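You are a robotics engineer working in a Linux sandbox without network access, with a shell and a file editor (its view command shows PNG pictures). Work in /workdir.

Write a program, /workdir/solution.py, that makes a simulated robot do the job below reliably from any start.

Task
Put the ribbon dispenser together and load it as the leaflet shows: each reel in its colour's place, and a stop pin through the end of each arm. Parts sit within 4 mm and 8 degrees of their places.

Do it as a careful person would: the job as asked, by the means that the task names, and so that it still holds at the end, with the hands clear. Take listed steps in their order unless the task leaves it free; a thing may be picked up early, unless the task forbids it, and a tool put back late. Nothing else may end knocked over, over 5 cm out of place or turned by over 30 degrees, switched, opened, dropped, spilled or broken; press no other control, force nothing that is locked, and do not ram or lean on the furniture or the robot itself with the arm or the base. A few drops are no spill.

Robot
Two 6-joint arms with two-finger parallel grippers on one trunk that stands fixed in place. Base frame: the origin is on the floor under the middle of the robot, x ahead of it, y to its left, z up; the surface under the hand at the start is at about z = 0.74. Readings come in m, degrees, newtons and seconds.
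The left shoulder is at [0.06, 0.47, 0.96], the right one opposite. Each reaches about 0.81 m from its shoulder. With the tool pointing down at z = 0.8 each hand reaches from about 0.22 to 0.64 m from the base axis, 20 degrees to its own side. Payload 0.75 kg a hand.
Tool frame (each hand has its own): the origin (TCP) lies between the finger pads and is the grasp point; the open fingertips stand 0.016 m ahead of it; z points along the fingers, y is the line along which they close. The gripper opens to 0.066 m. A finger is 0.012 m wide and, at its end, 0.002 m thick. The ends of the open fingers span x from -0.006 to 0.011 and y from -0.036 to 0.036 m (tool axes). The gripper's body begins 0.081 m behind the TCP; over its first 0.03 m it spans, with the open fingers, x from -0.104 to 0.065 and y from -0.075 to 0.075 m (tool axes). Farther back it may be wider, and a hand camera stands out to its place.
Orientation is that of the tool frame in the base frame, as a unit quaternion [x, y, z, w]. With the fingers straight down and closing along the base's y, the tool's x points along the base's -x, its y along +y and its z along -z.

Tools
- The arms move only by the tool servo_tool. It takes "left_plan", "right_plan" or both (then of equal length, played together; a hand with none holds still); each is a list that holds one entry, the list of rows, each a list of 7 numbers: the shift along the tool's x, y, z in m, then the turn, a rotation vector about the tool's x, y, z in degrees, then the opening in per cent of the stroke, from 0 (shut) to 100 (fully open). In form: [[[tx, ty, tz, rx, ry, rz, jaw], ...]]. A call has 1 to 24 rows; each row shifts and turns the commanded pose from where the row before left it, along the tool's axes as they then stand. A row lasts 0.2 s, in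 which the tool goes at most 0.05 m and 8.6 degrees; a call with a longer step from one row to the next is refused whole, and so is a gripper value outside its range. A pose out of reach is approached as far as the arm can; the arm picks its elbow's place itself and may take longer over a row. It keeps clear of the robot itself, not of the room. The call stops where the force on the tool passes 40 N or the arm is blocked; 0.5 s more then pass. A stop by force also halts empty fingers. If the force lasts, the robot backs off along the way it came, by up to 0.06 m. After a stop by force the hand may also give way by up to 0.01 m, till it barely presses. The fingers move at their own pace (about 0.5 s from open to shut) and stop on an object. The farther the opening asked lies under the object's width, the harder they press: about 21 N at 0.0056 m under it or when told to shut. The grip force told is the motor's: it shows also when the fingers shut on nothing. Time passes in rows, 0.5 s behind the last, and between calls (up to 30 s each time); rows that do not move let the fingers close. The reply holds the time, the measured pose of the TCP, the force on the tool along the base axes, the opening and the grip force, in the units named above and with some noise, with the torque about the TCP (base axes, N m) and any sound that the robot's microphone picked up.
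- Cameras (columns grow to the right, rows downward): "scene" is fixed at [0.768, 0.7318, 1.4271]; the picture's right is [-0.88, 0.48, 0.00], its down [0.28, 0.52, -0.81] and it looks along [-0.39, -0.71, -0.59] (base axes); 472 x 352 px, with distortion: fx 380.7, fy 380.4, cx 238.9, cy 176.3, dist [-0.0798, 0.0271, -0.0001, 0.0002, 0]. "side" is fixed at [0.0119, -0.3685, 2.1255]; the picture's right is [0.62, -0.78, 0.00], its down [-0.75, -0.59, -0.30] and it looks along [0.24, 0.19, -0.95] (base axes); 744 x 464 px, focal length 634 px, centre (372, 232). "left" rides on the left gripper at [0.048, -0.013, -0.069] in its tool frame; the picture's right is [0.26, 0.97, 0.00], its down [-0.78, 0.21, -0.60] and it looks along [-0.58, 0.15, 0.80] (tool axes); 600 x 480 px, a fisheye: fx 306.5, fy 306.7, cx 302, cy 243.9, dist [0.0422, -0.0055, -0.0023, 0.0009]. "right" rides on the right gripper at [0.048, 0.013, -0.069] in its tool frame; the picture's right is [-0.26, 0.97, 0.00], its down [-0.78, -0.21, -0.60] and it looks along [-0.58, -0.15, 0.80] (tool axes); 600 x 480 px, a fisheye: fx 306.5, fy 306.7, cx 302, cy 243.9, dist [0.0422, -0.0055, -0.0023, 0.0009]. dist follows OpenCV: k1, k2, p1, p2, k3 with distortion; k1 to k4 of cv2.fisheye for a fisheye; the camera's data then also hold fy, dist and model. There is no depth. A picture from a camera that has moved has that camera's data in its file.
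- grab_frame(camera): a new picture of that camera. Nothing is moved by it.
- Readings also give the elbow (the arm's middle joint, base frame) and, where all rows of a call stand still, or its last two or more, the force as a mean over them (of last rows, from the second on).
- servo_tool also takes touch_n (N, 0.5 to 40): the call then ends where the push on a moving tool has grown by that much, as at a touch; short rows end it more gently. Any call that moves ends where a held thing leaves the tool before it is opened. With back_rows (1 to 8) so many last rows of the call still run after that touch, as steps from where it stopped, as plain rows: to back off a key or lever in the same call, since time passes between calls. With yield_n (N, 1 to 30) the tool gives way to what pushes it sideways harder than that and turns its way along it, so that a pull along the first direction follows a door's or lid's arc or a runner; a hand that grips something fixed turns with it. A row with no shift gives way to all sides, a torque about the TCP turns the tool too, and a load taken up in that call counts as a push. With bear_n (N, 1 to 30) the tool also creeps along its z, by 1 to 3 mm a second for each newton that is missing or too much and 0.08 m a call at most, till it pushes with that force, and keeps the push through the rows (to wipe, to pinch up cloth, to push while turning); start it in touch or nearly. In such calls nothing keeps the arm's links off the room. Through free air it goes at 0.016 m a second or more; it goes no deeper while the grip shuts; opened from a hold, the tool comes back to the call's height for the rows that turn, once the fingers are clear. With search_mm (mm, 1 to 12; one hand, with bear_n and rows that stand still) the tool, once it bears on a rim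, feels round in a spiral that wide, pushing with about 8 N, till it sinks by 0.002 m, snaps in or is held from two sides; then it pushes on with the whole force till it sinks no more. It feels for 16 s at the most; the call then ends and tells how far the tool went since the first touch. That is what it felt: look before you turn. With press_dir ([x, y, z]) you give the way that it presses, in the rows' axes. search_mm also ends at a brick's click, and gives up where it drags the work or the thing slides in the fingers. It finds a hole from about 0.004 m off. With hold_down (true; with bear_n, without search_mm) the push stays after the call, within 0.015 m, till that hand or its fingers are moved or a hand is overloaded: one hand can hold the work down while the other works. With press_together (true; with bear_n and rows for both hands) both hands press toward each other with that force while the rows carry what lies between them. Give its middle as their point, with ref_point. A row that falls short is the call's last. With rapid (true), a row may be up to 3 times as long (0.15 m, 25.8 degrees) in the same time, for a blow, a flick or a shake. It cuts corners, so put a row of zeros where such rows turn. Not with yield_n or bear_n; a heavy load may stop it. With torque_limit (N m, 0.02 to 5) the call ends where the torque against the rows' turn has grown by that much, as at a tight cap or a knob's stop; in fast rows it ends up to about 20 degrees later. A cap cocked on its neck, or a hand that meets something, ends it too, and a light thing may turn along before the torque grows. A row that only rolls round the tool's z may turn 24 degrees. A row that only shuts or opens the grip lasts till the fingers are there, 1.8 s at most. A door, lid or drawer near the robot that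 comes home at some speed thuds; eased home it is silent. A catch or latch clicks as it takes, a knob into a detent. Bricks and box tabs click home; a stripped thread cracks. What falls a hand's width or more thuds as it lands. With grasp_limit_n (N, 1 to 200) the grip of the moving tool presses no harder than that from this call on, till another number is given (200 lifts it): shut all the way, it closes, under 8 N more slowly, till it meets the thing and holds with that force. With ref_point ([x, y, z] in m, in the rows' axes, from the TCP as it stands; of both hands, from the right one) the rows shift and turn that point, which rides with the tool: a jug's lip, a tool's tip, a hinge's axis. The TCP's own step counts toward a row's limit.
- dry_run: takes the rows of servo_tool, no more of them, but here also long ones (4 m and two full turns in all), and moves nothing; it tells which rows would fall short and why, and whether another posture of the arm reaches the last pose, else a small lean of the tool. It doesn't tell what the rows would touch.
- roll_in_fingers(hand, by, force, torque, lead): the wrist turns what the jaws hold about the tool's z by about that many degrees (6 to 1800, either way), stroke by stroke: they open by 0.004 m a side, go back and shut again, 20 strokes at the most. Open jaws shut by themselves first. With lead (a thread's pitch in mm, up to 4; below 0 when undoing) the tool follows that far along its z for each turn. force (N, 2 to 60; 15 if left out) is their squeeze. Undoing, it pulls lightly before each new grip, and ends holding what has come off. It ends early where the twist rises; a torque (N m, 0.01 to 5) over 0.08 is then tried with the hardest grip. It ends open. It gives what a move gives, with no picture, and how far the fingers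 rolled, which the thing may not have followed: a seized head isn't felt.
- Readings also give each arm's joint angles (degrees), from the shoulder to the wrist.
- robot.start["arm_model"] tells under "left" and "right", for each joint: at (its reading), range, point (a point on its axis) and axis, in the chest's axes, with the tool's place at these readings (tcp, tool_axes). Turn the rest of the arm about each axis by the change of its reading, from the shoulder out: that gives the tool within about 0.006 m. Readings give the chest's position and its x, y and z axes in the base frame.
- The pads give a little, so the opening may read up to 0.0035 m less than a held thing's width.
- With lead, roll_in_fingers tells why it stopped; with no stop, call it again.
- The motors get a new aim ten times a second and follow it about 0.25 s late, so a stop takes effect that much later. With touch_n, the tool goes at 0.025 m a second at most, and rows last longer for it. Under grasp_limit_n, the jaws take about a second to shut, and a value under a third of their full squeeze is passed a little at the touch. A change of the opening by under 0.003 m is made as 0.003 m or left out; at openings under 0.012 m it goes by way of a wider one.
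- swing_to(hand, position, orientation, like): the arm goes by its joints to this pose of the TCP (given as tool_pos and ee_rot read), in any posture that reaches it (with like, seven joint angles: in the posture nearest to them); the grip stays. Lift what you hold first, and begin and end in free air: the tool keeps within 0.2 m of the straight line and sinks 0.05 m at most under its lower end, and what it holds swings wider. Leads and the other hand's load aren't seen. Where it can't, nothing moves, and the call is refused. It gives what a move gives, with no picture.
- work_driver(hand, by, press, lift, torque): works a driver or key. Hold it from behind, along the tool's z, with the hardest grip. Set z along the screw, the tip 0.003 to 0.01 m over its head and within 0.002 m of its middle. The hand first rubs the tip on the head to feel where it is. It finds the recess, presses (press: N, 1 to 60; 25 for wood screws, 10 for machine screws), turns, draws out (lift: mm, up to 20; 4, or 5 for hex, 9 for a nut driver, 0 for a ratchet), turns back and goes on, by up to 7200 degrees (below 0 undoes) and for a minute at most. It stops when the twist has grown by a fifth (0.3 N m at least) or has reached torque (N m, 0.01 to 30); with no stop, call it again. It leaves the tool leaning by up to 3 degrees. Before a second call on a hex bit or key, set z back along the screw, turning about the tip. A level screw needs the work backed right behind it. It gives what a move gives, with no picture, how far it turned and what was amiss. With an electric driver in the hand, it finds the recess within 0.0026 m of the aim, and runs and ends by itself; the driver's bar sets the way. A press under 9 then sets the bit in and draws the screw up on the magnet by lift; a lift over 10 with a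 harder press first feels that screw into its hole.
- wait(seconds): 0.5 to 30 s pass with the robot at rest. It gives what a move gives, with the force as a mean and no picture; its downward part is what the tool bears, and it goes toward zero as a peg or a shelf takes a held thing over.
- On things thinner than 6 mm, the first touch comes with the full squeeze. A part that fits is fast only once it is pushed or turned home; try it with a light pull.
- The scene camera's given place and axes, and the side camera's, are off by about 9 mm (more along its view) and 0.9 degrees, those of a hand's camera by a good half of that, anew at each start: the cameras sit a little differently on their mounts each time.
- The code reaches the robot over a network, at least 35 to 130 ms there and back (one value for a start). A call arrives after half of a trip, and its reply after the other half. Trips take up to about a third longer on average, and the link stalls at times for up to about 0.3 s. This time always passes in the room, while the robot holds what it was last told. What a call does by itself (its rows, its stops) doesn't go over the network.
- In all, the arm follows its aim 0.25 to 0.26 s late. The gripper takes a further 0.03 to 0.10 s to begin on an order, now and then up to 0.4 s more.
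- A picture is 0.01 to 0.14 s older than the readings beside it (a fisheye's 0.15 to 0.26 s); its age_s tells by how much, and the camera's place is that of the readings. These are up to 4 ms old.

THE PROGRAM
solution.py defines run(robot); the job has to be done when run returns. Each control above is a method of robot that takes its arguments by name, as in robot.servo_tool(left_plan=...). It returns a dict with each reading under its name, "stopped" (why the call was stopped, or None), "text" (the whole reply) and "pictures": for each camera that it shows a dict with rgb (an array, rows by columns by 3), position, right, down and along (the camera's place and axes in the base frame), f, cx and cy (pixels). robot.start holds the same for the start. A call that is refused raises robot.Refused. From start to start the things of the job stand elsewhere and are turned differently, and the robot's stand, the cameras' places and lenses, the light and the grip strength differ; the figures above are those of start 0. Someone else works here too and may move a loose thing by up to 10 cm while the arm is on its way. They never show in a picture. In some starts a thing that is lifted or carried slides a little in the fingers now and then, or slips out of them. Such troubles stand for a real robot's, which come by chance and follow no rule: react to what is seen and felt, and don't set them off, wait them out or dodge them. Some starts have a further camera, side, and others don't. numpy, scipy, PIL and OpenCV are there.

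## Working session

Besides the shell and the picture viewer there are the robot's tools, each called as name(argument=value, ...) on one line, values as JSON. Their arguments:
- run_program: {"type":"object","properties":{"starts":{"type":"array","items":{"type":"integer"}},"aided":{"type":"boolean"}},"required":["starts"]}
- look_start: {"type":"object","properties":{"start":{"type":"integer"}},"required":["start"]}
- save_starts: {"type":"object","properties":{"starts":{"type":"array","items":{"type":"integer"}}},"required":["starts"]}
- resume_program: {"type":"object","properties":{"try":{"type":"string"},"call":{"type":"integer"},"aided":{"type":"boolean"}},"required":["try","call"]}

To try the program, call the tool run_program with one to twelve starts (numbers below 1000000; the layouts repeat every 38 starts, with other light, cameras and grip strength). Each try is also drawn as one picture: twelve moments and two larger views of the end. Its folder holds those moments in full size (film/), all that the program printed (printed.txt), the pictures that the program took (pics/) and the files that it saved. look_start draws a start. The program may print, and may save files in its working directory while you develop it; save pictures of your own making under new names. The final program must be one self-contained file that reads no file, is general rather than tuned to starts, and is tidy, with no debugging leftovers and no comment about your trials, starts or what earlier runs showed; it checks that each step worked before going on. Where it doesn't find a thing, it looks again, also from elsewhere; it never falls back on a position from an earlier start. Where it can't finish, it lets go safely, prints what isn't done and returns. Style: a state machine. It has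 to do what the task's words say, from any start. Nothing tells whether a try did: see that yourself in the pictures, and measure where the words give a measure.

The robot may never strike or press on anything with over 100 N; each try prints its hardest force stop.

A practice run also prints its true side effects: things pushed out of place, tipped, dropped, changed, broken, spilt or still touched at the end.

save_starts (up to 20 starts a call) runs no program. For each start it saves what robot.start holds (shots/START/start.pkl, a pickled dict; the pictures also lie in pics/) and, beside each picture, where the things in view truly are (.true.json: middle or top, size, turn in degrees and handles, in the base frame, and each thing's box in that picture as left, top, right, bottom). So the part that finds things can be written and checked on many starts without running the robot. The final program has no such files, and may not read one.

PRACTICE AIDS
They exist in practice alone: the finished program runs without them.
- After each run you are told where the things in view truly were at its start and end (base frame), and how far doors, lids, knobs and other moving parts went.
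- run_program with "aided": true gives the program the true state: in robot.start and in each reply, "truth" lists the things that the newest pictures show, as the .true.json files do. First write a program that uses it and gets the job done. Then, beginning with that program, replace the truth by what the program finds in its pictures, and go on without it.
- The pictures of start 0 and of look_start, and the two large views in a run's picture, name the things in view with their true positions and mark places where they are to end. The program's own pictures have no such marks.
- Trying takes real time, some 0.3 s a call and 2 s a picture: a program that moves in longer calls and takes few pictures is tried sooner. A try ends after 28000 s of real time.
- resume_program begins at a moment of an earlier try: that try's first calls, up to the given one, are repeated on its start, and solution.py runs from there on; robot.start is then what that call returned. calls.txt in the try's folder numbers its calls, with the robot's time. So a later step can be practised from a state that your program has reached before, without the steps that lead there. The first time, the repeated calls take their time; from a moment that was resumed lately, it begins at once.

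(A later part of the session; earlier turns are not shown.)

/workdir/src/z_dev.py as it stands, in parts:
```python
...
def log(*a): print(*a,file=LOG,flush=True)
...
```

run_program(starts=[306,309,312,314,319,320,321,323,324,326,333,334])

```text
start 306: the program ran to its end; ended at 1272 s after 847 calls; force stops 0; side effects: none; picture: runs/056_start306/film.png
truly, at the start (base frame, m): dispenser foot middle [0.452, -0.035, 0.754], turned 10.0 degrees; dispenser upright middle [0.622, 0.309, 0.806], turned -24.0 degrees; ribbon reel middle [0.403, 0.434, 0.77], turned -88.0 degrees; ribbon reel middle [0.307, -0.371, 0.77], turned -90.0 degrees; ribbon reel middle [0.298, 0.359, 0.77], turned -87.0 degrees; ribbon reel middle [0.391, -0.371, 0.77], turned -90.0 degrees; ribbon reel middle [0.324, 0.259, 0.77], turned -88.0 degrees; ribbon reel middle [0.307, -0.199, 0.77], turned -90.0 degrees; ribbon reel middle [0.319, 0.431, 0.77], turned -88.0 degrees; ribbon reel middle [0.408, 0.262, 0.77], turned -88.0 degrees; ribbon reel middle [0.411, -0.28, 0.77], turned -41.0 degrees; ribbon reel middle [0.391, -0.199, 0.77], turned -90.0 degrees; stop pin middle [0.53, -0.21, 0.761], turned -90.0 degrees; stop pin middle [0.53, -0.26, 0.761], turned -90.0 degrees; stop pin middle [0.53, -0.31, 0.761], turned -90.0 degrees; stop pin middle [0.53, -0.36, 0.761], turned -90.0 degrees
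truly, at the end (base frame, m): dispenser foot middle [0.372, 0.003, 0.754], turned 87.0 degrees; dispenser upright middle [0.372, 0.002, 0.814], turned -93.0 degrees; ribbon reel middle [0.323, 0.026, 0.81], turned 177.0 degrees; ribbon reel middle [0.324, 0.051, 0.81], turned -3.0 degrees; ribbon reel middle [0.326, 0.077, 0.81], turned 177.0 degrees; ribbon reel middle [0.321, -0.017, 0.81], turned -3.0 degrees; ribbon reel middle [0.32, -0.042, 0.81], turned -3.0 degrees; ribbon reel middle [0.319, -0.067, 0.81], turned -3.0 degrees; ribbon reel middle [0.423, 0.022, 0.855], turned 177.0 degrees; ribbon reel middle [0.424, 0.047, 0.855], turned 177.0 degrees; ribbon reel middle [0.421, -0.021, 0.855], turned -3.0 degrees; ribbon reel middle [0.42, -0.047, 0.855], turned -3.0 degrees; stop pin middle [0.419, -0.067, 0.864], turned 8.0 degrees; stop pin middle [0.318, -0.089, 0.819], turned 24.0 degrees; stop pin middle [0.327, 0.098, 0.819], turned 25.0 degrees; stop pin middle [0.426, 0.068, 0.864], turned 37.0 degrees
undone: []

start 309: the program ran to its end; ended at 1331 s after 850 calls; force stops 0; side effects: none; picture: runs/056_start309/film.png
truly, at the start (base frame, m): dispenser foot middle [0.457, 0.02, 0.754], turned -118.0 degrees; dispenser upright middle [0.615, 0.333, 0.806], turned -159.0 degrees; ribbon reel middle [0.379, 0.459, 0.77], turned -85.0 degrees; ribbon reel middle [0.321, -0.381, 0.77], turned -87.0 degrees; ribbon reel middle [0.303, 0.366, 0.77], turned -85.0 degrees; ribbon reel middle [0.405, -0.376, 0.77], turned -87.0 degrees; ribbon reel middle [0.31, 0.281, 0.77], turned -85.0 degrees; ribbon reel middle [0.311, -0.21, 0.77], turned -87.0 degrees; ribbon reel middle [0.295, 0.452, 0.77], turned -85.0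 degrees; ribbon reel middle [0.393, 0.288, 0.77], turned -85.0 degrees; ribbon reel middle [0.316, -0.296, 0.77], turned -87.0 degrees; ribbon reel middle [0.395, -0.205, 0.77], turned -87.0 degrees; stop pin middle [0.535, -0.208, 0.761], turned -87.0 degrees; stop pin middle [0.538, -0.257, 0.761], turned -87.0 degrees; stop pin middle [0.54, -0.307, 0.761], turned -87.0 degrees; stop pin middle [0.543, -0.357, 0.761], turned -87.0 degrees
truly, at the end (base frame, m): dispenser foot middle [0.359, 0.004, 0.754], turned -89.0 degrees; dispenser upright middle [0.359, 0.004, 0.814], turned -88.0 degrees; ribbon reel middle [0.308, 0.025, 0.81], turned -178.0 degrees; ribbon reel middle [0.308, 0.05, 0.81], turned 2.0 degrees; ribbon reel middle [0.307, 0.075, 0.81], turned -178.0 degrees; ribbon reel middle [0.31, -0.018, 0.81], turned 2.0 degrees; ribbon reel middle [0.31, -0.044, 0.81], turned -178.0 degrees; ribbon reel middle [0.311, -0.069, 0.81], turned 2.0 degrees; ribbon reel middle [0.408, 0.027, 0.855], turned -178.0 degrees; ribbon reel middle [0.407, 0.052, 0.855], turned -178.0 degrees; ribbon reel middle [0.41, -0.016, 0.855], turned 2.0 degrees; ribbon reel middle [0.41, -0.041, 0.855], turned 2.0 degrees; stop pin middle [0.407, 0.073, 0.864], turned 15.0 degrees; stop pin middle [0.307, 0.096, 0.819], turned -57.0 degrees; reel board middle [0.42, 0.376, 0.749], turned -85.0 degrees; reel and pin board middle [0.434, -0.289, 0.749], turned -87.0 degrees
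undone: []

start 312: the program ran to its end; ended at 1261 s after 801 calls; force stops 0; side effects: none; picture: runs/056_start312/film.png
truly, at the start (base frame, m): dispenser foot middle [0.566, -0.017, 0.754], turned -85.0 degrees; dispenser upright middle [0.695, 0.274, 0.806], turned 156.0 degrees; ribbon reel middle [0.51, 0.396, 0.77], turned -99.0 degrees; ribbon reel middle [0.408, -0.406, 0.77], turned -93.0 degrees; ribbon reel middle [0.457, 0.318, 0.77], turned 43.0 degrees; ribbon reel middle [0.492, -0.41, 0.771], turned -93.0 degrees; ribbon reel middle [0.4, 0.239, 0.77], turned -99.0 degrees; ribbon reel middle [0.416, -0.234, 0.77], turned -93.0 degrees; ribbon reel middle [0.427, 0.409, 0.77], turned -99.0 degrees; ribbon reel middle [0.483, 0.226, 0.77], turned -99.0 degrees; ribbon reel middle [0.481, -0.315, 0.77], turned -142.0 degrees; ribbon reel middle [0.5, -0.238, 0.77], turned -93.0 degrees; stop pin middle [0.638, -0.255, 0.761], turned -93.0 degrees; stop pin middle [0.636, -0.305, 0.761], turned -93.0 degrees; stop pin middle [0.634, -0.355, 0.761], turned -93.0 degrees; stop pin middle [0.631, -0.405, 0.761], turned -93.0 degrees
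truly, at the end (base frame, m): dispenser foot middle [0.456, -0.021, 0.754], turned -89.0 degrees; dispenser upright middle [0.456, -0.021, 0.814], turned -89.0 degrees; ribbon reel middle [0.405, 0.0, 0.81], turned -179.0 degrees; ribbon reel middle [0.405, 0.025, 0.81], turned 1.0 degrees; ribbon reel middle [0.405, 0.05, 0.81], turned 1.0 degrees; ribbon reel middle [0.406, -0.043, 0.81], turned 1.0 degrees; ribbon reel middle [0.406, -0.069, 0.81], turned 1.0 degrees; ribbon reel middle [0.407, -0.094, 0.81], turned 1.0 degrees; ribbon reel middle [0.505, 0.001, 0.855], turned -179.0 degrees; ribbon reel middle [0.505, 0.026, 0.855], turned -179.0 degrees; ribbon reel middle [0.506, -0.042, 0.855], turned 1.0 degrees; ribbon reel middle [0.506, -0.067, 0.855], turned 1.0 degrees; stop pin middle [0.404, 0.072, 0.819], turned 18.0 degrees; reel and pin board middle [0.53, -0.326, 0.749], turned -93.0 degrees; reel board middle [0.53, 0.305, 0.749], turned -99.0 degrees
undone: []

start 314: the program ran to its end; ended at 1260 s after 834 calls; force stops 0; side effects: none; picture: runs/056_start314/film.png
truly, at the start (base frame, m): dispenser foot middle [0.496, -0.035, 0.754], turned -97.0 degrees; dispenser upright middle [0.671, 0.246, 0.806], turned -152.0 degrees; ribbon reel middle [0.461, 0.367, 0.77], turned -92.0 degrees; ribbon reel middle [0.362, -0.427, 0.77], turned -88.0 degrees; ribbon reel middle [0.377, 0.269, 0.77], turned 81.0 degrees; ribbon reel middle [0.446, -0.424, 0.77], turned -88.0 degrees; ribbon reel middle [0.371, 0.199, 0.77], turned -92.0 degrees; ribbon reel middle [0.355, -0.255, 0.77], turned -88.0 degrees; ribbon reel middle [0.377, 0.371, 0.77], turned -92.0 degrees; ribbon reel middle [0.454, 0.195, 0.771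], turned -92.0 degrees; ribbon reel middle [0.358, -0.341, 0.77], turned -88.0 degrees; ribbon reel middle [0.439, -0.252, 0.77], turned -88.0 degrees; stop pin middle [0.578, -0.257, 0.761], turned -88.0 degrees; stop pin middle [0.58, -0.307, 0.761], turned -88.0 degrees; stop pin middle [0.582, -0.357, 0.761], turned -88.0 degrees; stop pin middle [0.584, -0.407, 0.761], turned -88.0 degrees
truly, at the end (base frame, m): dispenser foot middle [0.419, -0.016, 0.754], turned -93.0 degrees; dispenser upright middle [0.419, -0.016, 0.814], turned -93.0 degrees; ribbon reel middle [0.37, 0.008, 0.81], turned 177.0 degrees; ribbon reel middle [0.371, 0.033, 0.81], turned -3.0 degrees; ribbon reel middle [0.372, 0.058, 0.81], turned -3.0 degrees; ribbon reel middle [0.368, -0.035, 0.81], turned -3.0 degrees; ribbon reel middle [0.366, -0.061, 0.81], turned 177.0 degrees; ribbon reel middle [0.365, -0.086, 0.81], turned -3.0 degrees; ribbon reel middle [0.47, 0.003, 0.855], turned 177.0 degrees; ribbon reel middle [0.471, 0.028, 0.855], turned 177.0 degrees; ribbon reel middle [0.467, -0.04, 0.855], turned -3.0 degrees; ribbon reel middle [0.466, -0.065, 0.855], turned -2.0 degrees; stop pin middle [0.364, -0.107, 0.819], turned 0.0 degrees; stop pin middle [0.471, 0.049, 0.864], turned 25.0 degrees; stop pin middle [0.374, 0.08, 0.819], turned 20.0 degrees; stop pin middle [0.465, -0.086, 0.864], turned 29.0 degrees
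In the state place_foot: the foot does not show where it should be.
undone: []

start 319: the program ran to its end; ended at 1484 s after 937 calls; force stops 0; side effects: none; picture: runs/056_start319/film.png
truly, at the start (base frame, m): dispenser foot middle [0.447, -0.042, 0.754], turned 134.0 degrees; dispenser upright middle [0.608, 0.298, 0.806], turned 70.0 degrees; ribbon reel middle [0.391, 0.371, 0.77], turned -90.0 degrees; ribbon reel middle [0.294, -0.408, 0.77], turned -92.0 degrees; ribbon reel middle [0.297, 0.285, 0.77], turned 147.0 degrees; ribbon reel middle [0.378, -0.411, 0.77], turned -92.0 degrees; ribbon reel middle [0.307, 0.199, 0.77], turned -90.0 degrees; ribbon reel middle [0.3, -0.236, 0.77], turned -92.0 degrees; ribbon reel middle [0.307, 0.371, 0.77], turned -90.0 degrees; ribbon reel middle [0.391, 0.199, 0.77], turned -90.0 degrees; ribbon reel middle [0.297, -0.322, 0.77], turned -92.0 degrees; ribbon reel middle [0.384, -0.239, 0.77], turned -92.0 degrees; stop pin middle [0.523, -0.255, 0.761], turned -92.0 degrees; stop pin middle [0.521, -0.305, 0.761], turned -92.0 degrees; stop pin middle [0.519, -0.355, 0.761], turned -92.0 degrees; stop pin middle [0.517, -0.405, 0.761], turned -92.0 degrees
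truly, at the end (base frame, m): dispenser foot middle [0.352, 0.008, 0.754], turned 89.0 degrees; dispenser upright middle [0.352, 0.008, 0.814], turned -91.0 degrees; ribbon reel middle [0.302, 0.03, 0.81], turned 179.0 degrees; ribbon reel middle [0.303, 0.055, 0.81], turned -1.0 degrees; ribbon reel middle [0.303, 0.08, 0.81], turned 179.0 degrees; ribbon reel middle [0.302, -0.013, 0.81], turned -1.0 degrees; ribbon reel middle [0.301, -0.038, 0.81], turned -1.0 degrees; ribbon reel middle [0.301, -0.064, 0.81], turned 0.0 degrees; ribbon reel middle [0.402, 0.029, 0.855], turned 179.0 degrees; ribbon reel middle [0.402, 0.054, 0.855], turned 179.0 degrees; ribbon reel middle [0.402, -0.014, 0.855], turned -1.0 degrees; ribbon reel middle [0.401, -0.04, 0.855], turned 0.0 degrees; stop pin middle [0.303, 0.102, 0.819], turned 8.0 degrees; stop pin middle [0.402, 0.075, 0.864], turned 38.0 degrees; reel and pin board middle [0.415, -0.326, 0.749], turned -92.0 degrees; reel board middle [0.425, 0.285, 0.749], turned -90.0 degrees
In the state seat_upright: the tenon does not go home.
In the state seat_upright: the tenon does not go home.
In the state seat_upright: the tenon does not go home.
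In the state seat_upright: the tenon does not go home.
In the state seat_upright: the tenon does not go home.
In the state seat_upright: the tenon does not go home.
In the state take_reel: the teal does not show where it should be.
undone: []

start 320: the program ran to its end; ended at 1184 s after 735 calls; force stops 0; side effects: none; picture: runs/056_start320/film.png
truly, at the start (base frame, m): dispenser foot middle [0.484, 0.075, 0.754], turned -180.0 degrees; dispenser upright middle [0.589, 0.272, 0.806], turned -11.0 degrees; ribbon reel middle [0.405, 0.432, 0.77], turned -97.0 degrees; ribbon reel middle [0.311, -0.358, 0.77], turned -92.0 degrees; ribbon reel middle [0.31, 0.358, 0.77], turned -97.0 degrees; ribbon reel middle [0.395, -0.361, 0.771], turned -92.0 degrees; ribbon reel middle [0.299, 0.272, 0.77], turned -97.0 degrees; ribbon reel middle [0.317, -0.187, 0.77], turned -92.0 degrees; ribbon reel middle [0.321, 0.443, 0.77], turned -97.0 degrees; ribbon reel middle [0.383, 0.262, 0.77], turned -97.0 degrees; ribbon reel middle [0.362, -0.276, 0.77], turned 0.0 degrees; ribbon reel middle [0.401, -0.189, 0.77], turned -92.0 degrees; stop pin middle [0.54, -0.205, 0.761], turned -92.0 degrees; stop pin middle [0.538, -0.255, 0.761], turned -92.0 degrees; stop pin middle [0.536, -0.305, 0.761], turned -92.0 degrees; stop pin middle [0.535, -0.355, 0.761], turned -92.0 degrees
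truly, at the end (base frame, m): dispenser foot middle [0.347, -0.001, 0.754], turned -92.0 degrees; dispenser upright middle [0.347, -0.001, 0.814], turned -92.0 degrees; ribbon reel middle [0.298, 0.022, 0.81], turned 178.0 degrees; ribbon reel middle [0.299, 0.047, 0.81], turned -2.0 degrees; ribbon reel middle [0.3, 0.072, 0.81], turned 178.0 degrees; ribbon reel middle [0.297, -0.021, 0.81], turned -1.0 degrees; ribbon reel middle [0.296, -0.047, 0.81], turned 179.0 degrees; ribbon reel middle [0.295, -0.072, 0.81], turned -1.0 degrees; ribbon reel middle [0.398, 0.019, 0.855], turned 178.0 degrees; ribbon reel middle [0.399, 0.044, 0.855], turned 178.0 degrees; ribbon reel middle [0.397, -0.024, 0.855], turned -2.0 degrees; ribbon reel middle [0.396, -0.049, 0.855], turned -2.0 degrees; stop pin middle [0.399, 0.065, 0.864], turned -3.0 degrees; stop pin middle [0.295, -0.093, 0.819], turned 7.0 degrees; stop pin middle [0.3, 0.093, 0.819], turned 19.0 degrees; stop pin middle [0.395, -0.07, 0.864], turned 27.0 degrees
In the state take_reel: the brown does not show where it should be.
undone: []

start 321: the program ran to its end; ended at 1210 s after 771 calls; force stops 0; side effects: none; picture: runs/056_start321/film.png
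truly, at the start (base frame, m): dispenser foot middle [0.459, 0.013, 0.754], turned -166.0 degrees; dispenser upright middle [0.594, 0.26, 0.806], turned 172.0 degrees; ribbon reel middle [0.382, 0.424, 0.77], turned -89.0 degrees; ribbon reel middle [0.295, -0.362, 0.77], turned -90.0 degrees; ribbon reel middle [0.3, 0.336, 0.77], turned -89.0 degrees; ribbon reel middle [0.379, -0.363, 0.771], turned -90.0 degrees; ribbon reel middle [0.302, 0.25, 0.77], turned -89.0 degrees; ribbon reel middle [0.296, -0.19, 0.77], turned -90.0 degrees; ribbon reel middle [0.298, 0.422, 0.77], turned -89.0 degrees; ribbon reel middle [0.386, 0.252, 0.77], turned -89.0 degrees; ribbon reel middle [0.319, -0.274, 0.77], turned 50.0 degrees; ribbon reel middle [0.38, -0.191, 0.77], turned -90.0 degrees; stop pin middle [0.519, -0.202, 0.761], turned -90.0 degrees; stop pin middle [0.519, -0.252, 0.761], turned -90.0 degrees; stop pin middle [0.519, -0.302, 0.761], turned -90.0 degrees; stop pin middle [0.518, -0.352, 0.761], turned -90.0 degrees
truly, at the end (base frame, m): dispenser foot middle [0.344, 0.008, 0.754], turned -93.0 degrees; dispenser upright middle [0.343, 0.008, 0.814], turned -93.0 degrees; ribbon reel middle [0.295, 0.032, 0.81], turned 177.0 degrees; ribbon reel middle [0.296, 0.057, 0.81], turned -3.0 degrees; ribbon reel middle [0.297, 0.082, 0.81], turned 177.0 degrees; ribbon reel middle [0.293, -0.011, 0.81], turned -3.0 degrees; ribbon reel middle [0.291, -0.036, 0.81], turned -2.0 degrees; ribbon reel middle [0.29, -0.062, 0.81], turned -3.0 degrees; ribbon reel middle [0.394, 0.027, 0.855], turned 177.0 degrees; ribbon reel middle [0.395, 0.052, 0.855], turned 177.0 degrees; ribbon reel middle [0.393, -0.016, 0.855], turned 177.0 degrees; ribbon reel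 middle [0.391, -0.041, 0.855], turned -3.0 degrees; stop pin middle [0.289, -0.083, 0.819], turned -4.0 degrees; stop pin middle [0.39, -0.062, 0.864], turned 7.0 degrees; stop pin middle [0.297, 0.103, 0.819], turned 17.0 degrees; stop pin middle [0.396, 0.073, 0.864], turned 29.0 degrees
undone: []

start 323: the program ran to its end; ended at 1214 s after 780 calls; force stops 0; side effects: none; picture: runs/056_start323/film.png
truly, at the start (base frame, m): dispenser foot middle [0.445, -0.007, 0.754], turned -171.0 degrees; dispenser upright middle [0.63, 0.279, 0.806], turned 106.0 degrees; ribbon reel middle [0.415, 0.376, 0.77], turned -91.0 degrees; ribbon reel middle [0.298, -0.401, 0.77], turned -92.0 degrees; ribbon reel middle [0.298, 0.279, 0.77], turned -14.0 degrees; ribbon reel middle [0.382, -0.404, 0.77], turned -92.0 degrees; ribbon reel middle [0.327, 0.206, 0.77], turned -91.0 degrees; ribbon reel middle [0.305, -0.229, 0.77], turned -92.0 degrees; ribbon reel middle [0.331, 0.378, 0.77], turned -91.0 degrees; ribbon reel middle [0.411, 0.204, 0.77], turned -91.0 degrees; ribbon reel middle [0.302, -0.315, 0.77], turned -92.0 degrees; ribbon reel middle [0.389, -0.232, 0.77], turned -92.0 degrees; stop pin middle [0.527, -0.248, 0.761], turned -92.0 degrees; stop pin middle [0.525, -0.298, 0.761], turned -92.0 degrees; stop pin middle [0.523, -0.348, 0.761], turned -92.0 degrees; stop pin middle [0.522, -0.398, 0.761], turned -92.0 degrees
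truly, at the end (base frame, m): dispenser foot middle [0.362, 0.004, 0.754], turned -95.0 degrees; dispenser upright middle [0.362, 0.004, 0.814], turned -95.0 degrees; ribbon reel middle [0.314, 0.03, 0.81], turned 175.0 degrees; ribbon reel middle [0.316, 0.055, 0.81], turned -5.0 degrees; ribbon reel middle [0.318, 0.08, 0.81], turned -5.0 degrees; ribbon reel middle [0.311, -0.013, 0.81], turned -5.0 degrees; ribbon reel middle [0.309, -0.038, 0.81], turned 175.0 degrees; ribbon reel middle [0.307, -0.063, 0.81], turned -5.0 degrees; ribbon reel middle [0.414, 0.022, 0.855], turned 175.0 degrees; ribbon reel middle [0.416, 0.047, 0.855], turned -5.0 degrees; ribbon reel middle [0.41, -0.022, 0.855], turned -5.0 degrees; ribbon reel middle [0.408, -0.047, 0.855], turned -5.0 degrees; stop pin middle [0.32, 0.101, 0.819], turned 2.0 degrees; stop pin middle [0.305, -0.085, 0.819], turned -66.0 degrees; stop pin middle [0.406, -0.067, 0.864], turned -66.0 degrees; stop pin middle [0.417, 0.068, 0.864], turned -66.0 degrees
In the state take_reel: the pink does not show where it should be.
undone: []

start 324: the program ran to its end; ended at 1320 s after 863 calls; force stops 0; side effects: none; picture: runs/056_start324/film.png
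truly, at the start (base frame, m): dispenser foot middle [0.628, 0.1, 0.754], turned -3.0 degrees; dispenser upright middle [0.591, 0.366, 0.81], turned -83.0 degrees; ribbon reel middle [0.471, 0.439, 0.77], turned -83.0 degrees; ribbon reel middle [0.407, -0.371, 0.77], turned -90.0 degrees; ribbon reel middle [0.377, 0.327, 0.77], turned 106.0 degrees; ribbon reel middle [0.491, -0.371, 0.77], turned -90.0 degrees; ribbon reel middle [0.408, 0.258, 0.77], turned -83.0 degrees; ribbon reel middle [0.407, -0.199, 0.77], turned -90.0 degrees; ribbon reel middle [0.388, 0.429, 0.77], turned -83.0 degrees; ribbon reel middle [0.491, 0.268, 0.77], turned -83.0 degrees; ribbon reel middle [0.407, -0.285, 0.77], turned -90.0 degrees; ribbon reel middle [0.491, -0.199, 0.77], turned -90.0 degrees; stop pin middle [0.63, -0.21, 0.761], turned -90.0 degrees; stop pin middle [0.63, -0.26, 0.761], turned -90.0 degrees; stop pin middle [0.63, -0.31, 0.761], turned -90.0 degrees; stop pin middle [0.63, -0.36, 0.761], turned -90.0 degrees
truly, at the end (base frame, m): dispenser foot middle [0.449, -0.015, 0.754], turned 85.0 degrees; dispenser upright middle [0.449, -0.016, 0.814], turned -95.0 degrees; ribbon reel middle [0.401, 0.01, 0.81], turned 175.0 degrees; ribbon reel middle [0.403, 0.035, 0.81], turned -5.0 degrees; ribbon reel middle [0.405, 0.06, 0.81], turned -5.0 degrees; ribbon reel middle [0.397, -0.033, 0.81], turned -5.0 degrees; ribbon reel middle [0.395, -0.058, 0.81], turned 175.0 degrees; ribbon reel middle [0.393, -0.083, 0.81], turned 175.0 degrees; ribbon reel middle [0.501, 0.002, 0.855], turned 175.0 degrees; ribbon reel middle [0.503, 0.027, 0.855], turned 175.0 degrees; ribbon reel middle [0.497, -0.041, 0.855], turned -5.0 degrees; ribbon reel middle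 [0.495, -0.066, 0.855], turned -5.0 degrees; stop pin middle [0.493, -0.087, 0.864], turned -36.0 degrees; stop pin middle [0.504, 0.047, 0.864], turned -62.0 degrees; stop pin middle [0.391, -0.104, 0.819], turned -25.0 degrees; stop pin middle [0.407, 0.082, 0.819], turned -45.0 degrees
In the state place_foot: the foot does not show where it should be.
undone: []

start 326: the program ran to its end; ended at 1308 s after 906 calls; force stops 0; side effects: none; picture: runs/056_start326/film.png
truly, at the start (base frame, m): dispenser foot middle [0.459, 0.007, 0.754], turned -84.0 degrees; dispenser upright middle [0.624, 0.313, 0.806], turned 52.0 degrees; ribbon reel middle [0.405, 0.453, 0.77], turned -91.0 degrees; ribbon reel middle [0.305, -0.351, 0.77], turned -93.0 degrees; ribbon reel middle [0.352, 0.377, 0.77], turned 134.0 degrees; ribbon reel middle [0.388, -0.356, 0.77], turned -93.0 degrees; ribbon reel middle [0.317, 0.283, 0.77], turned -91.0 degrees; ribbon reel middle [0.314, -0.179, 0.77], turned -93.0 degrees; ribbon reel middle [0.321, 0.455, 0.77], turned -91.0 degrees; ribbon reel middle [0.401, 0.281, 0.771], turned -91.0 degrees; ribbon reel middle [0.389, -0.26, 0.77], turned 46.0 degrees; ribbon reel middle [0.398, -0.184, 0.77], turned -93.0 degrees; stop pin middle [0.536, -0.203, 0.761], turned -93.0 degrees; stop pin middle [0.534, -0.253, 0.761], turned -93.0 degrees; stop pin middle [0.531, -0.303, 0.761], turned -93.0 degrees; stop pin middle [0.528, -0.353, 0.761], turned -93.0 degrees
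truly, at the end (base frame, m): dispenser foot middle [0.37, 0.002, 0.754], turned -90.0 degrees; dispenser upright middle [0.37, 0.002, 0.814], turned -89.0 degrees; ribbon reel middle [0.32, 0.023, 0.81], turned -179.0 degrees; ribbon reel middle [0.319, 0.048, 0.81], turned 1.0 degrees; ribbon reel middle [0.319, 0.074, 0.81], turned 1.0 degrees; ribbon reel middle [0.32, -0.02, 0.81], turned 1.0 degrees; ribbon reel middle [0.32, -0.045, 0.81], turned 1.0 degrees; ribbon reel middle [0.321, -0.07, 0.81], turned 1.0 degrees; ribbon reel middle [0.42, 0.024, 0.855], turned -179.0 degrees; ribbon reel middle [0.419, 0.05, 0.855], turned -179.0 degrees; ribbon reel middle [0.42, -0.019, 0.855], turned 1.0 degrees; ribbon reel middle [0.421, -0.044, 0.855], turned 1.0 degrees; stop pin middle [0.321, -0.092, 0.819], turned -61.0 degrees; stop pin middle [0.419, 0.07, 0.864], turned -52.0 degrees; stop pin middle [0.319, 0.095, 0.819], turned -62.0 degrees; reel board middle [0.437, 0.366, 0.749], turned -91.0 degrees
undone: []

start 333: the program ran to its end; ended at 1190 s after 771 calls; force stops 0; side effects: none; picture: runs/056_start333/film.png
truly, at the start (base frame, m): dispenser foot middle [0.495, 0.009, 0.754], turned 19.0 degrees; dispenser upright middle [0.638, 0.332, 0.806], turned -9.0 degrees; ribbon reel middle [0.444, 0.424, 0.77], turned -94.0 degrees; ribbon reel middle [0.345, -0.355, 0.77], turned -94.0 degrees; ribbon reel middle [0.355, 0.344, 0.77], turned -94.0 degrees; ribbon reel middle [0.429, -0.362, 0.77], turned -94.0 degrees; ribbon reel middle [0.349, 0.258, 0.77], turned -94.0 degrees; ribbon reel middle [0.358, -0.184, 0.77], turned -94.0 degrees; ribbon reel middle [0.361, 0.429, 0.77], turned -94.0 degrees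; ribbon reel middle [0.433, 0.252, 0.77], turned -94.0 degrees; ribbon reel middle [0.352, -0.27, 0.77], turned -94.0 degrees; ribbon reel middle [0.442, -0.19, 0.77], turned -94.0 degrees; stop pin middle [0.58, -0.211, 0.761], turned -94.0 degrees; stop pin middle [0.576, -0.261, 0.761], turned -94.0 degrees; stop pin middle [0.572, -0.311, 0.761], turned -94.0 degrees; stop pin middle [0.569, -0.361, 0.761], turned -94.0 degrees
truly, at the end (base frame, m): dispenser foot middle [0.397, -0.011, 0.754], turned 91.0 degrees; dispenser upright middle [0.397, -0.012, 0.814], turned -89.0 degrees; ribbon reel middle [0.346, 0.009, 0.81], turned -179.0 degrees; ribbon reel middle [0.346, 0.034, 0.81], turned 1.0 degrees; ribbon reel middle [0.345, 0.059, 0.81], turned -179.0 degrees; ribbon reel middle [0.348, -0.034, 0.81], turned 1.0 degrees; ribbon reel middle [0.348, -0.06, 0.81], turned -178.0 degrees; ribbon reel middle [0.349, -0.085, 0.81], turned 2.0 degrees; ribbon reel middle [0.446, 0.011, 0.855], turned -179.0 degrees; ribbon reel middle [0.446, 0.036, 0.855], turned -179.0 degrees; ribbon reel middle [0.448, -0.032, 0.855], turned 1.0 degrees; ribbon reel middle [0.448, -0.057, 0.855], turned 2.0 degrees; stop pin middle [0.35, -0.106, 0.819], turned -44.0 degrees; stop pin middle [0.448, -0.078, 0.864], turned -54.0 degrees; stop pin middle [0.445, 0.057, 0.864], turned -63.0 degrees; stop pin middle [0.345, 0.081, 0.819], turned -52.0 degrees
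In the state take_reel: the purple does not show where it should be.
undone: []

start 334: the program ran to its end; ended at 1232 s after 810 calls; force stops 0; side effects: none; picture: runs/056_start334/film.png
truly, at the start (base frame, m): dispenser foot middle [0.539, 0.013, 0.754], turned 105.0 degrees; dispenser upright middle [0.599, 0.284, 0.81], turned -89.0 degrees; ribbon reel middle [0.488, 0.369, 0.77], turned -89.0 degrees; ribbon reel middle [0.395, -0.414, 0.77], turned -90.0 degrees; ribbon reel middle [0.444, 0.282, 0.77], turned 68.0 degrees; ribbon reel middle [0.479, -0.414, 0.77], turned -90.0 degrees; ribbon reel middle [0.406, 0.196, 0.77], turned -89.0 degrees; ribbon reel middle [0.394, -0.242, 0.77], turned -90.0 degrees; ribbon reel middle [0.404, 0.368, 0.77], turned -89.0 degrees; ribbon reel middle [0.49, 0.197, 0.77], turned -89.0 degrees; ribbon reel middle [0.394, -0.328, 0.77], turned -90.0 degrees; ribbon reel middle [0.478, -0.242, 0.77], turned -90.0 degrees; stop pin middle [0.617, -0.252, 0.761], turned -90.0 degrees; stop pin middle [0.617, -0.302, 0.761], turned -90.0 degrees; stop pin middle [0.618, -0.352, 0.761], turned -90.0 degrees; stop pin middle [0.618, -0.402, 0.761], turned -90.0 degrees
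truly, at the end (base frame, m): dispenser foot middle [0.454, -0.023, 0.754], turned 91.0 degrees; dispenser upright middle [0.455, -0.023, 0.814], turned -89.0 degrees; ribbon reel middle [0.404, -0.002, 0.81], turned -179.0 degrees; ribbon reel middle [0.404, 0.023, 0.81], turned 1.0 degrees; ribbon reel middle [0.404, 0.048, 0.81], turned 1.0 degrees; ribbon reel middle [0.405, -0.045, 0.81], turned 1.0 degrees; ribbon reel middle [0.405, -0.071, 0.81], turned -179.0 degrees; ribbon reel middle [0.406, -0.096, 0.81], turned 1.0 degrees; ribbon reel middle [0.504, -0.001, 0.855], turned -179.0 degrees; ribbon reel middle [0.504, 0.024, 0.855], turned -179.0 degrees; ribbon reel middle [0.505, -0.044, 0.855], turned 1.0 degrees; ribbon reel middle [0.505, -0.069, 0.855], turned 1.0 degrees; stop pin middle [0.506, -0.09, 0.864], turned -24.0 degrees; stop pin middle [0.406, -0.117, 0.819], turned 2.0 degrees; stop pin middle [0.503, 0.045, 0.864], turned -52.0 degrees; stop pin middle [0.403, 0.07, 0.819], turned -39.0 degrees
undone: []
```

```bash
cd /workdir && ls runs/056_start312 runs/056_start312/film | grep -v "^o0\|^ck_" ; grep -n "^==\|TROUBLE\|STATE\|in hand\|^hold" runs/056_start319/log.txt | sed -n 1,110p | cut -c1-150
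```

```text
runs/056_start312:
calls.txt
film
film.png
log.txt
pics
printed.txt
solution.py

runs/056_start312/film:
00_0s.png
01_36s.png
02_95s.png
03_143s.png
04_205s.png
05_289s.png
06_452s.png
07_622s.png
08_771s.png
09_906s.png
10_1117s.png
11_1261s.png
1:STATE survey 0 at call 1, t=1.1, cpu=1
26:STATE place_foot 0 at call 33, t=70.0, cpu=16
37:STATE place_foot 0 at call 46, t=93.3, cpu=17
38:STATE take_upright 0 at call 47, t=94.4, cpu=17
39:hold 0.0 [  0.     0.02  70.35 124.72 124.72  -5.45]
51:in hand [ 0.96  0.39  1.71  0.22 -0.9   0.3 ] 0.0176
52:STATE seat_upright 0 at call 61, t=118.4, cpu=19
73:== [-0.7  8.6 -3.5] [10.8 -9.   0.3] [344.27   3.93 -88.19]
77:== [-0.4  1.9 -5.7] [11.3  0.2  0.3] [343.87   4.83 -88.45]
80:== [ 0.4 -0.5 -0.5] [ 0.3  0.6 -0.1] [343.73   4.64 -88.36]
83:== [-0.6  1.7 -2.7] [0.  0.5 0. ] [343.95   4.39 -88.29]
84:TROUBLE seat_upright 0 the tenon does not go home
87:STATE seat_upright 0 at call 92, t=171.3, cpu=23
97:== [-1.4  5.8 -4.2] [10.7 -9.4 -0.3] [343.62   4.02 -88.07]
101:== [-0.6  2.1 -6.5] [11.2 -0.   0.5] [343.54   4.9  -88.35]
104:== [-0.7  1.7 -4.5] [11.2  0.   0.1] [343.38   4.91 -88.36]
107:== [ 4.3 -7.5  0.2] [-0.4 -0.1 -0.7] [343.28   4.51 -88.29]
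110:== [ 5.  -5.7 -0.3] [ 0.1 -0.1 -0.6] [343.52   3.65 -88.11]
111:TROUBLE seat_upright 0 the tenon does not go home
114:STATE seat_upright 0 at call 120, t=208.2, cpu=27
126:== [-1.4  6.8 -4.6] [10.9 -9.1  0.2] [343.09   4.58 -88.17]
130:== [-1.   2.2 -7. ] [10.9  0.   1.1] [343.     5.33 -88.54]
133:== [-1.2  2.2 -5. ] [11.  -0.1  0.1] [342.85   5.15 -88.38]
136:== [-0.6  0.9 -2.2] [11.1  0.2  0. ] [342.83   5.21 -88.31]
139:== [ 4.3 -6.3  0. ] [-0.3 -0.4 -0.7] [342.84   5.25 -88.31]
142:== [ 5.9 -4.5 -0.4] [ 0.1 -0.3 -0.2] [342.82   5.21 -88.31]
143:TROUBLE seat_upright 0 the tenon does not go home
146:STATE seat_upright 0 at call 152, t=249.9, cpu=31
158:== [-1.2  6.3 -4.3] [10.6 -9.1  0.4] [343.08   5.59 -88.31]
162:== [-0.9  2.2 -6.3] [11.   0.1  0.7] [343.     5.73 -88.47]
165:== [-1.3  2.1 -5.2] [11.1  0.1  0.3] [342.79   5.53 -88.33]
168:== [-0.5  1.2 -2.6] [11.1  0.1  0.4] [342.71   5.76 -88.42]
171:== [ 3.6 -7.9  0.1] [-0.4 -0.3 -0.8] [342.67   4.3  -88.26]
174:== [ 6.  -6.2 -0.6] [ 0.  -0.6 -0.2] [342.76   4.39 -88.22]
175:TROUBLE seat_upright 0 the tenon does not go home
176:STATE put_down 0 at call 183, t=289.2, cpu=35
186:STATE place_foot 0 at call 193, t=308.7, cpu=37
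187:STATE take_upright 0 at call 194, t=309.8, cpu=37
188:hold 0.0 [   0.      7.94   70.69 -122.05  122.05   10.68]
200:in hand [ 0.27 -1.58  1.17 -0.27 -0.54 -0.06] 0.0176
201:STATE seat_upright 0 at call 209, t=338.3, cpu=38
218:== [-0.8  6.2 -4.2] [10.8 -8.9  0. ] [342.39   6.5  -88.38]
222:== [-1.1  2.2 -6.6] [11.3  0.3  0.5] [342.12   7.76 -88.65]
225:== [-1.2  2.5 -5.9] [12.4  0.4 -0.1] [342.16   7.79 -88.63]
228:== [-0.5  1.4 -3.5] [11.6  0.4  0.2] [341.99   8.15 -88.83]
231:== [ 0.6 -3.  -0.1] [-0.2  0.1 -0.4] [342.12   7.38 -88.71]
234:== [ 2.5 -1.  -0.5] [ 0.2  0.2 -0.2] [342.1    7.37 -88.71]
235:TROUBLE seat_upright 0 the tenon does not go home
238:STATE seat_upright 0 at call 244, t=393.6, cpu=43
248:== [-0.7  5.9 -4.3] [11.  -9.6  0.2] [341.95   8.78 -88.86]
252:== [-1.2  2.2 -6.3] [11.3  0.2  0.2] [341.92   9.84 -89.06]
255:== [-0.8  1.5 -4.2] [11.3  0.3 -0.2] [341.84  10.12 -89.12]
258:== [ 0.4 -1.2 -0.3] [ 0.4  0.3 -0.5] [341.77   9.71 -89.17]
261:== [ 1.6 -0.2 -0.3] [ 0.2  0.6 -0.3] [341.94  10.17 -89.28]
262:TROUBLE seat_upright 0 the tenon does not go home
265:STATE seat_upright 0 at call 272, t=429.4, cpu=46
279:== [-0.5  5.2 -5.1] [10.8 -9.6 -0.2] [342.1   10.58 -89.18]
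283:== [-0.8  1.8 -6.7] [11.   0.3  0.8] [341.72  11.98 -89.54]
286:== [-0.7  0.5 -4.2] [0.6 0.3 0. ] [341.78  12.17 -89.46]
289:== [ -0.8   0.6 -12.2] [0.5 0.2 0. ] [341.74  12.1  -89.56]
292:== [ -1.    1.2 -20.5] [ 0.2 -0.1  0.2] [341.7   12.01 -89.56]
297:STATE take_reel 0 at call 306, t=473.6, cpu=51
311:in hand cream 0 [ 0.26 -0.09  0.69 -0.77  0.4   0.  ] 0.0524
312:STATE thread_reel 0 at call 320, t=501.2, cpu=52
331:STATE push_reel 0 at call 342, t=532.7, cpu=54
333:STATE take_reel 1 at call 343, t=533.8, cpu=54
338:TROUBLE take_reel 1 the teal does not show where it should be
341:STATE search 1 at call 350, t=548.6, cpu=55
344:STATE take_reel 1 at call 354, t=562.5, cpu=63
354:in hand teal 0 [ 1.22  0.14  1.46  0.5  -0.6   0.  ] 0.0524
355:STATE thread_reel 1 at call 365, t=579.0, cpu=64
371:STATE push_reel 1 at call 384, t=608.8, cpu=65
373:STATE take_reel 2 at call 385, t=609.9, cpu=65
383:in hand pink 0 [ 0.05 -0.02  1.54 -0.31 -0.07  0.  ] 0.0524
384:STATE thread_reel 2 at call 397, t=632.8, cpu=66
406:STATE push_reel 2 at call 422, t=668.6, cpu=68
408:STATE take_reel 3 at call 423, t=669.7, cpu=68
418:in hand brown 0 [-0.25  0.11  1.05  0.61 -0.    0.  ] 0.0521
419:STATE thread_reel 3 at call 435, t=692.7, cpu=69
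438:STATE push_reel 3 at call 457, t=724.6, cpu=71
440:STATE take_pin 4 at call 458, t=725.8, cpu=71
449:in hand first pin 0 [ 0.18 -0.28  1.18  0.19  0.41 -0.  ] 0.0108
450:STATE fit_pin 4 at call 469, t=744.5, cpu=72
477:STATE press_pin 4 at call 504, t=789.8, cpu=77
478:STATE take_pin 5 at call 505, t=790.9, cpu=77
489:in hand second pin 0 [-0.35 -0.26  1.98  0.3   0.16 -0.  ] 0.011
490:STATE fit_pin 5 at call 518, t=814.6, cpu=77
514:STATE press_pin 5 at call 544, t=848.0, cpu=80
515:STATE take_reel 6 at call 545, t=849.1, cpu=80
526:in hand yellow 0 [ 0.36 -0.07 -0.28 -0.52  0.13 -0.  ] 0.0524
527:STATE thread_reel 6 at call 557, t=869.4, cpu=81
546:STATE push_reel 6 at call 579, t=903.3, cpu=83
553:STATE push_reel 6 at call 586, t=917.0, cpu=84
555:STATE take_reel 7 at call 587, t=918.1, cpu=84
565:in hand green 0 [ 1.8   0.21  0.09  0.64 -0.39 -0.  ] 0.0524
566:STATE thread_reel 7 at call 599, t=942.1, cpu=85
591:STATE push_reel 7 at call 627, t=984.1, cpu=87
598:STATE push_reel 7 at call 634, t=997.7, cpu=88
600:STATE take_reel 8 at call 635, t=998.8, cpu=88
609:in hand orange 0 [-1.1   0.15  0.19  0.85  0.36 -0.  ] 0.0521
610:STATE hand_over 8 at call 646, t=1017.5, cpu=89
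623:in hand [ 0.16 -0.12 -0.16 -0.64  0.8   0.  ]
624:STATE thread_reel 8 at call 661, t=1049.8, cpu=90
643:STATE push_reel 8 at call 683, t=1080.9, cpu=92
645:STATE take_reel 9 at call 684, t=1082.0, cpu=92
656:in hand blue 0 [-0.06 -0.09 -0.12 -0.28  0.55 -0.  ] 0.0526
657:STATE hand_over 9 at call 696, t=1103.1, cpu=92
670:in hand [-0.33  0.26 -0.02  1.12 -0.23  0.  ]
671:STATE thread_reel 9 at call 711, t=1134.9, cpu=93
692:STATE push_reel 9 at call 735, t=1168.6, cpu=95
```

View /workdir/runs/056_start312/film.png

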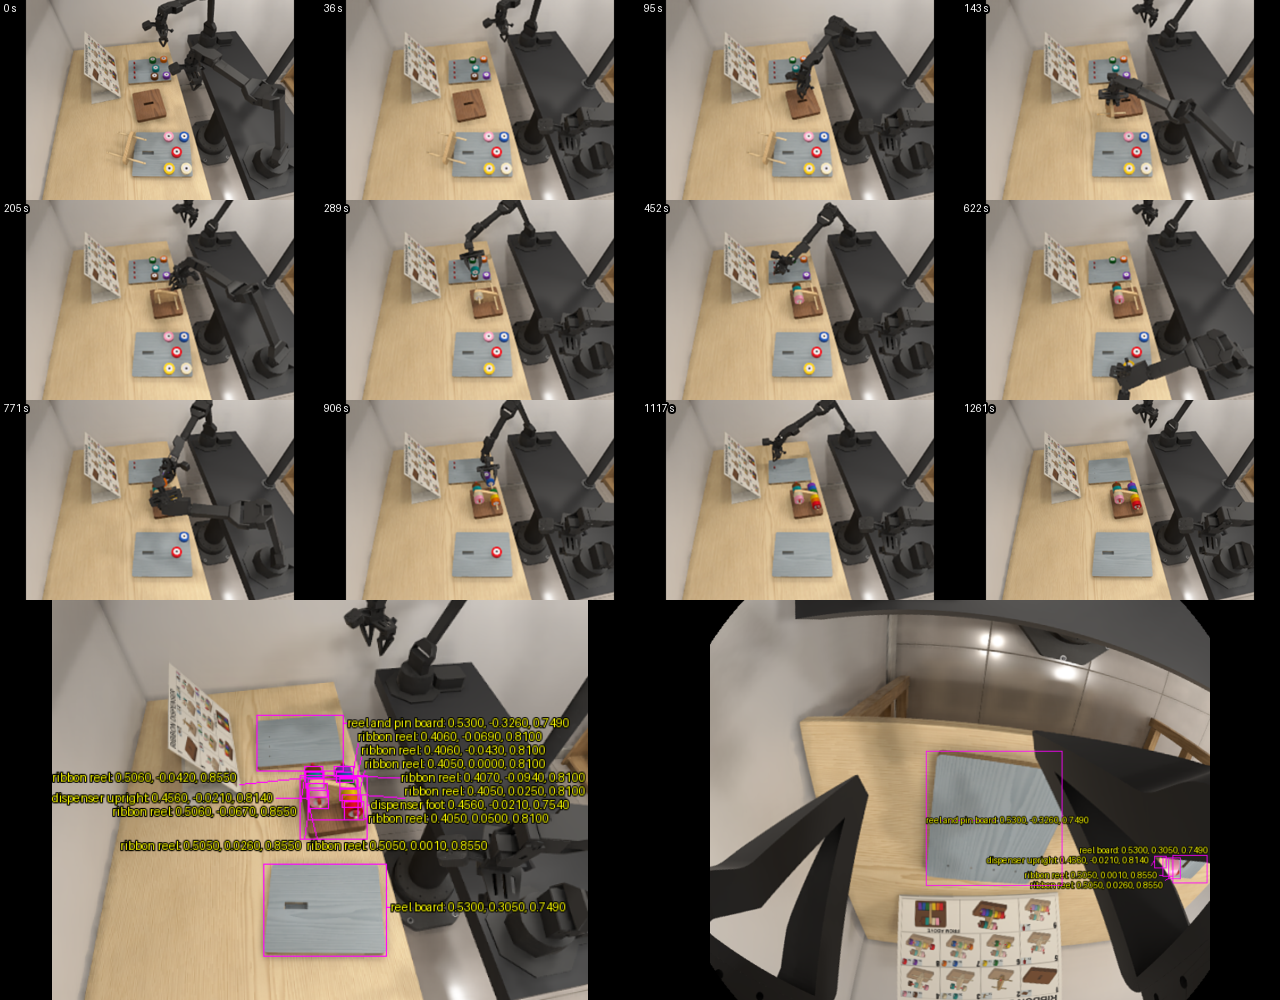

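```bash
cd /workdir && cat > ten.py <<'E'
import sys,glob,re,numpy as np
for run in sys.argv[1:]:
  for f in sorted(glob.glob(f'runs/{run}*/log.txt')):
    out=[];cur=None
    for l in open(f):
        if l.startswith('STATE seat_upright'): cur=[]; out.append(cur)
        elif l.startswith('==') and cur is not None:
            g=re.findall(r'\[([^\]]*)\]',l); p=np.array(g[0].split(),float); a=np.array(g[1].split(),float)
            cur.append(f'{p[0]:.1f},{p[1]:.1f},{p[2]:.1f}/{a[0]:.0f}')
        elif l.startswith('TROUBLE seat_up'): cur.append('X')
    for c in out: print(f.split('/')[1][9:],' '.join(c))
E
python3 ten.py 046 049 056
cat > endpics.py <<'E'
import sys,glob,cv2,numpy as np
rows=[]
for run in sys.argv[1:]:
    d=glob.glob(f'/workdir/runs/{run}')[0]
    fs=sorted(f for f in glob.glob(d+'/pics/*.png') if f.endswith(('left.png','right.png')))
    fs.sort(key=lambda f:int(f.split('/')[-1].split('_')[0]))
    ims=[cv2.imread(f)[::-1,::-1][70:400,110:490].copy() for f in fs[-4:]]
    cv2.putText(ims[0],run[4:],(4,18),0,0.6,(0,255,255),2)
    rows.append(np.hstack(ims))
cv2.imwrite('/workdir/v/a.png',np.vstack(rows))
E
python3 endpics.py 056_start309 056_start312 056_start319 056_start326
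```

```text
26 -0.3,6.7,-3.1/11 -0.3,1.2,-6.9/11 -0.6,-0.7,-3.6/-0 -0.1,-0.3,-11.3/0 -0.7,-0.3,-19.4/0
29 -0.4,6.7,-2.9/11 -1.0,0.7,-6.3/11 -0.6,-1.8,-3.3/-0 -0.1,-1.7,-12.7/-0 0.2,-0.0,-19.1/0 1.1,0.2,-19.4/0
31 -0.1,6.4,-3.5/11 -0.3,0.9,-5.3/12 -0.6,0.2,-4.4/2 -0.5,-0.6,-3.8/0 -0.4,0.5,-11.6/0 -0.2,0.6,-19.6/0
32 -1.0,7.7,-3.4/11 0.0,0.8,-7.2/11 -0.1,-0.1,-6.0/2 -0.4,-0.1,-4.8/2 -0.2,0.2,-9.8/-0 -1.0,-0.0,-19.5/0
33 -0.1,6.0,-4.1/11 -0.2,1.0,-5.9/11 -0.7,1.7,-4.6/2 -0.4,1.4,-4.1/2 -0.8,1.3,-11.0/0 -0.6,1.3,-20.1/0
34 -1.2,6.9,-4.0/11 -0.6,1.3,-6.5/11 -0.7,0.5,-4.9/2 -0.8,0.5,-11.0/-0 -1.2,2.9,-20.1/0
35 -1.1,6.8,-4.2/11 -0.6,1.8,-7.1/11 -0.4,0.2,-3.5/0 -0.8,0.2,-12.9/-0 -0.7,0.5,-20.2/0
36 -0.8,5.2,-4.2/11 -0.3,1.3,-6.6/11 -0.9,0.4,-4.8/2 -0.6,0.4,-12.2/0 -0.5,0.7,-19.9/0
37 -0.7,6.2,-3.1/11 -0.1,0.8,-6.1/11 -0.4,-0.5,-1.8/0 -0.5,-1.2,-9.6/0 -0.3,-0.1,-19.5/0
230 -0.1,5.9,-4.7/11 -0.5,1.3,-6.7/11 -0.5,0.2,-4.1/1 -0.1,-0.3,-11.8/0 -0.9,-0.0,-20.0/0
238 -1.4,6.9,-3.8/11 -0.9,3.3,-6.8/11 -0.6,0.8,-6.4/11 -0.9,0.0,-4.5/2 -0.9,-0.6,-11.2/0 -0.6,0.2,-19.7/0
239 -0.4,8.2,-4.4/11 -0.4,1.9,-7.6/11 -0.1,-0.3,-4.9/-0 -0.4,0.2,-14.0/0 -0.7,0.9,-20.1/0
243 X
243 X
243 X
243 X
243 X
243 X
243 X
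243 -0.6,5.8,-3.7/11 -0.1,1.8,-7.2/11 -0.7,-0.2,-1.8/-0 -0.6,-0.6,-10.3/0 -0.3,-0.1,-19.7/0
244 -0.6,6.4,-4.8/11 -0.5,0.8,-6.9/11 -0.4,-0.2,-4.3/1 -0.6,-0.5,-11.9/0 -0.4,-0.2,-19.8/0
245 -0.9,6.9,-3.8/11 -0.6,1.1,-7.5/11 -0.8,-0.3,-4.0/-0 -1.1,0.2,-12.6/-0 -0.3,0.4,-20.1/0
247 -0.3,5.9,-4.0/10 -0.3,0.8,-6.2/11 -0.4,-0.2,-5.8/2 -0.1,-0.1,-11.0/0 -0.4,-0.5,-19.6/-0
248 -0.9,6.4,-4.2/11 -0.5,3.4,-6.8/11 -0.6,1.6,-7.1/13 -0.8,0.6,-6.0/2 -0.8,0.5,-5.7/2 -0.5,-3.7,-10.1/0 0.2,0.1,-19.2/0
250 -0.7,4.5,-3.8/11 -0.4,0.9,-5.8/11 -0.6,0.4,-4.6/2 0.3,-1.4,-3.8/0 -0.5,-0.7,-13.7/0 -0.3,0.3,-19.8/0
258 -0.0,6.8,-3.8/11 0.1,1.0,-7.8/11 -0.4,-0.5,-4.8/1 -0.4,1.5,-12.0/0 -0.2,0.1,-20.0/0
306 -1.0,4.3,-3.5/11 -0.6,1.0,-6.4/11 -0.6,-0.4,-4.6/1 -0.8,-1.0,-10.9/0 -0.2,0.1,-19.8/0
309 -0.5,6.6,-4.4/12 -0.9,1.8,-7.2/12 0.3,-0.9,-3.2/0 -0.9,1.1,-12.3/1 -1.0,1.1,-20.5/0
312 -0.7,6.7,-3.8/11 -0.4,1.5,-7.2/11 -0.9,0.4,-4.7/2 -0.7,1.1,-9.5/0 -0.9,0.5,-20.1/0
314 -1.0,9.0,-3.8/11 -0.4,1.8,-7.3/11 -0.7,0.6,-4.7/2 -0.8,1.1,-9.5/0 -1.2,0.7,-20.3/0
319 -0.7,8.6,-3.5/11 -0.4,1.9,-5.7/11 0.4,-0.5,-0.5/0 -0.6,1.7,-2.7/0 X
319 -1.4,5.8,-4.2/11 -0.6,2.1,-6.5/11 -0.7,1.7,-4.5/11 4.3,-7.5,0.2/-0 5.0,-5.7,-0.3/0 X
319 -1.4,6.8,-4.6/11 -1.0,2.2,-7.0/11 -1.2,2.2,-5.0/11 -0.6,0.9,-2.2/11 4.3,-6.3,0.0/-0 5.9,-4.5,-0.4/0 X
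319 -1.2,6.3,-4.3/11 -0.9,2.2,-6.3/11 -1.3,2.1,-5.2/11 -0.5,1.2,-2.6/11 3.6,-7.9,0.1/-0 6.0,-6.2,-0.6/0 X
319 -0.8,6.2,-4.2/11 -1.1,2.2,-6.6/11 -1.2,2.5,-5.9/12 -0.5,1.4,-3.5/12 0.6,-3.0,-0.1/-0 2.5,-1.0,-0.5/0 X
319 -0.7,5.9,-4.3/11 -1.2,2.2,-6.3/11 -0.8,1.5,-4.2/11 0.4,-1.2,-0.3/0 1.6,-0.2,-0.3/0 X
319 -0.5,5.2,-5.1/11 -0.8,1.8,-6.7/11 -0.7,0.5,-4.2/1 -0.8,0.6,-12.2/0 -1.0,1.2,-20.5/0
320 -0.7,6.4,-3.3/11 -0.3,1.5,-7.2/11 0.0,-0.6,-3.8/0 -0.3,0.5,-11.6/0 -0.5,0.7,-20.0/0
321 -0.5,5.7,-4.2/11 -0.3,1.7,-7.5/11 -0.9,-2.3,-3.3/-0 -0.6,0.1,-11.8/-0 -0.8,0.0,-19.6/0
323 -1.6,5.3,-3.8/11 -0.8,1.1,-6.9/11 -0.2,-0.0,-4.8/-0 -0.1,0.1,-8.7/-0 -0.5,0.1,-19.6/0
324 -0.6,7.1,-4.1/11 -0.5,1.5,-7.6/11 -0.9,0.7,-5.3/2 -0.8,-3.6,-10.3/0 -0.8,1.0,-19.9/0
326 -0.7,4.9,-3.7/11 -0.7,1.7,-7.7/11 -0.6,0.2,-4.4/0 -0.6,0.5,-9.6/0 -1.0,0.7,-19.8/0
333 -0.2,7.8,-3.4/10 -0.2,1.1,-7.1/11 -0.4,-0.4,-3.4/-0 -0.4,-2.0,-14.1/-0 -0.0,-0.0,-19.5/0
334 -0.9,7.8,-4.1/11 -0.1,1.3,-6.9/11 -0.6,-0.5,-3.8/1 -0.4,-1.4,-11.7/0 -0.9,-0.0,-19.1/0 -0.3,-0.2,-19.6/0
```

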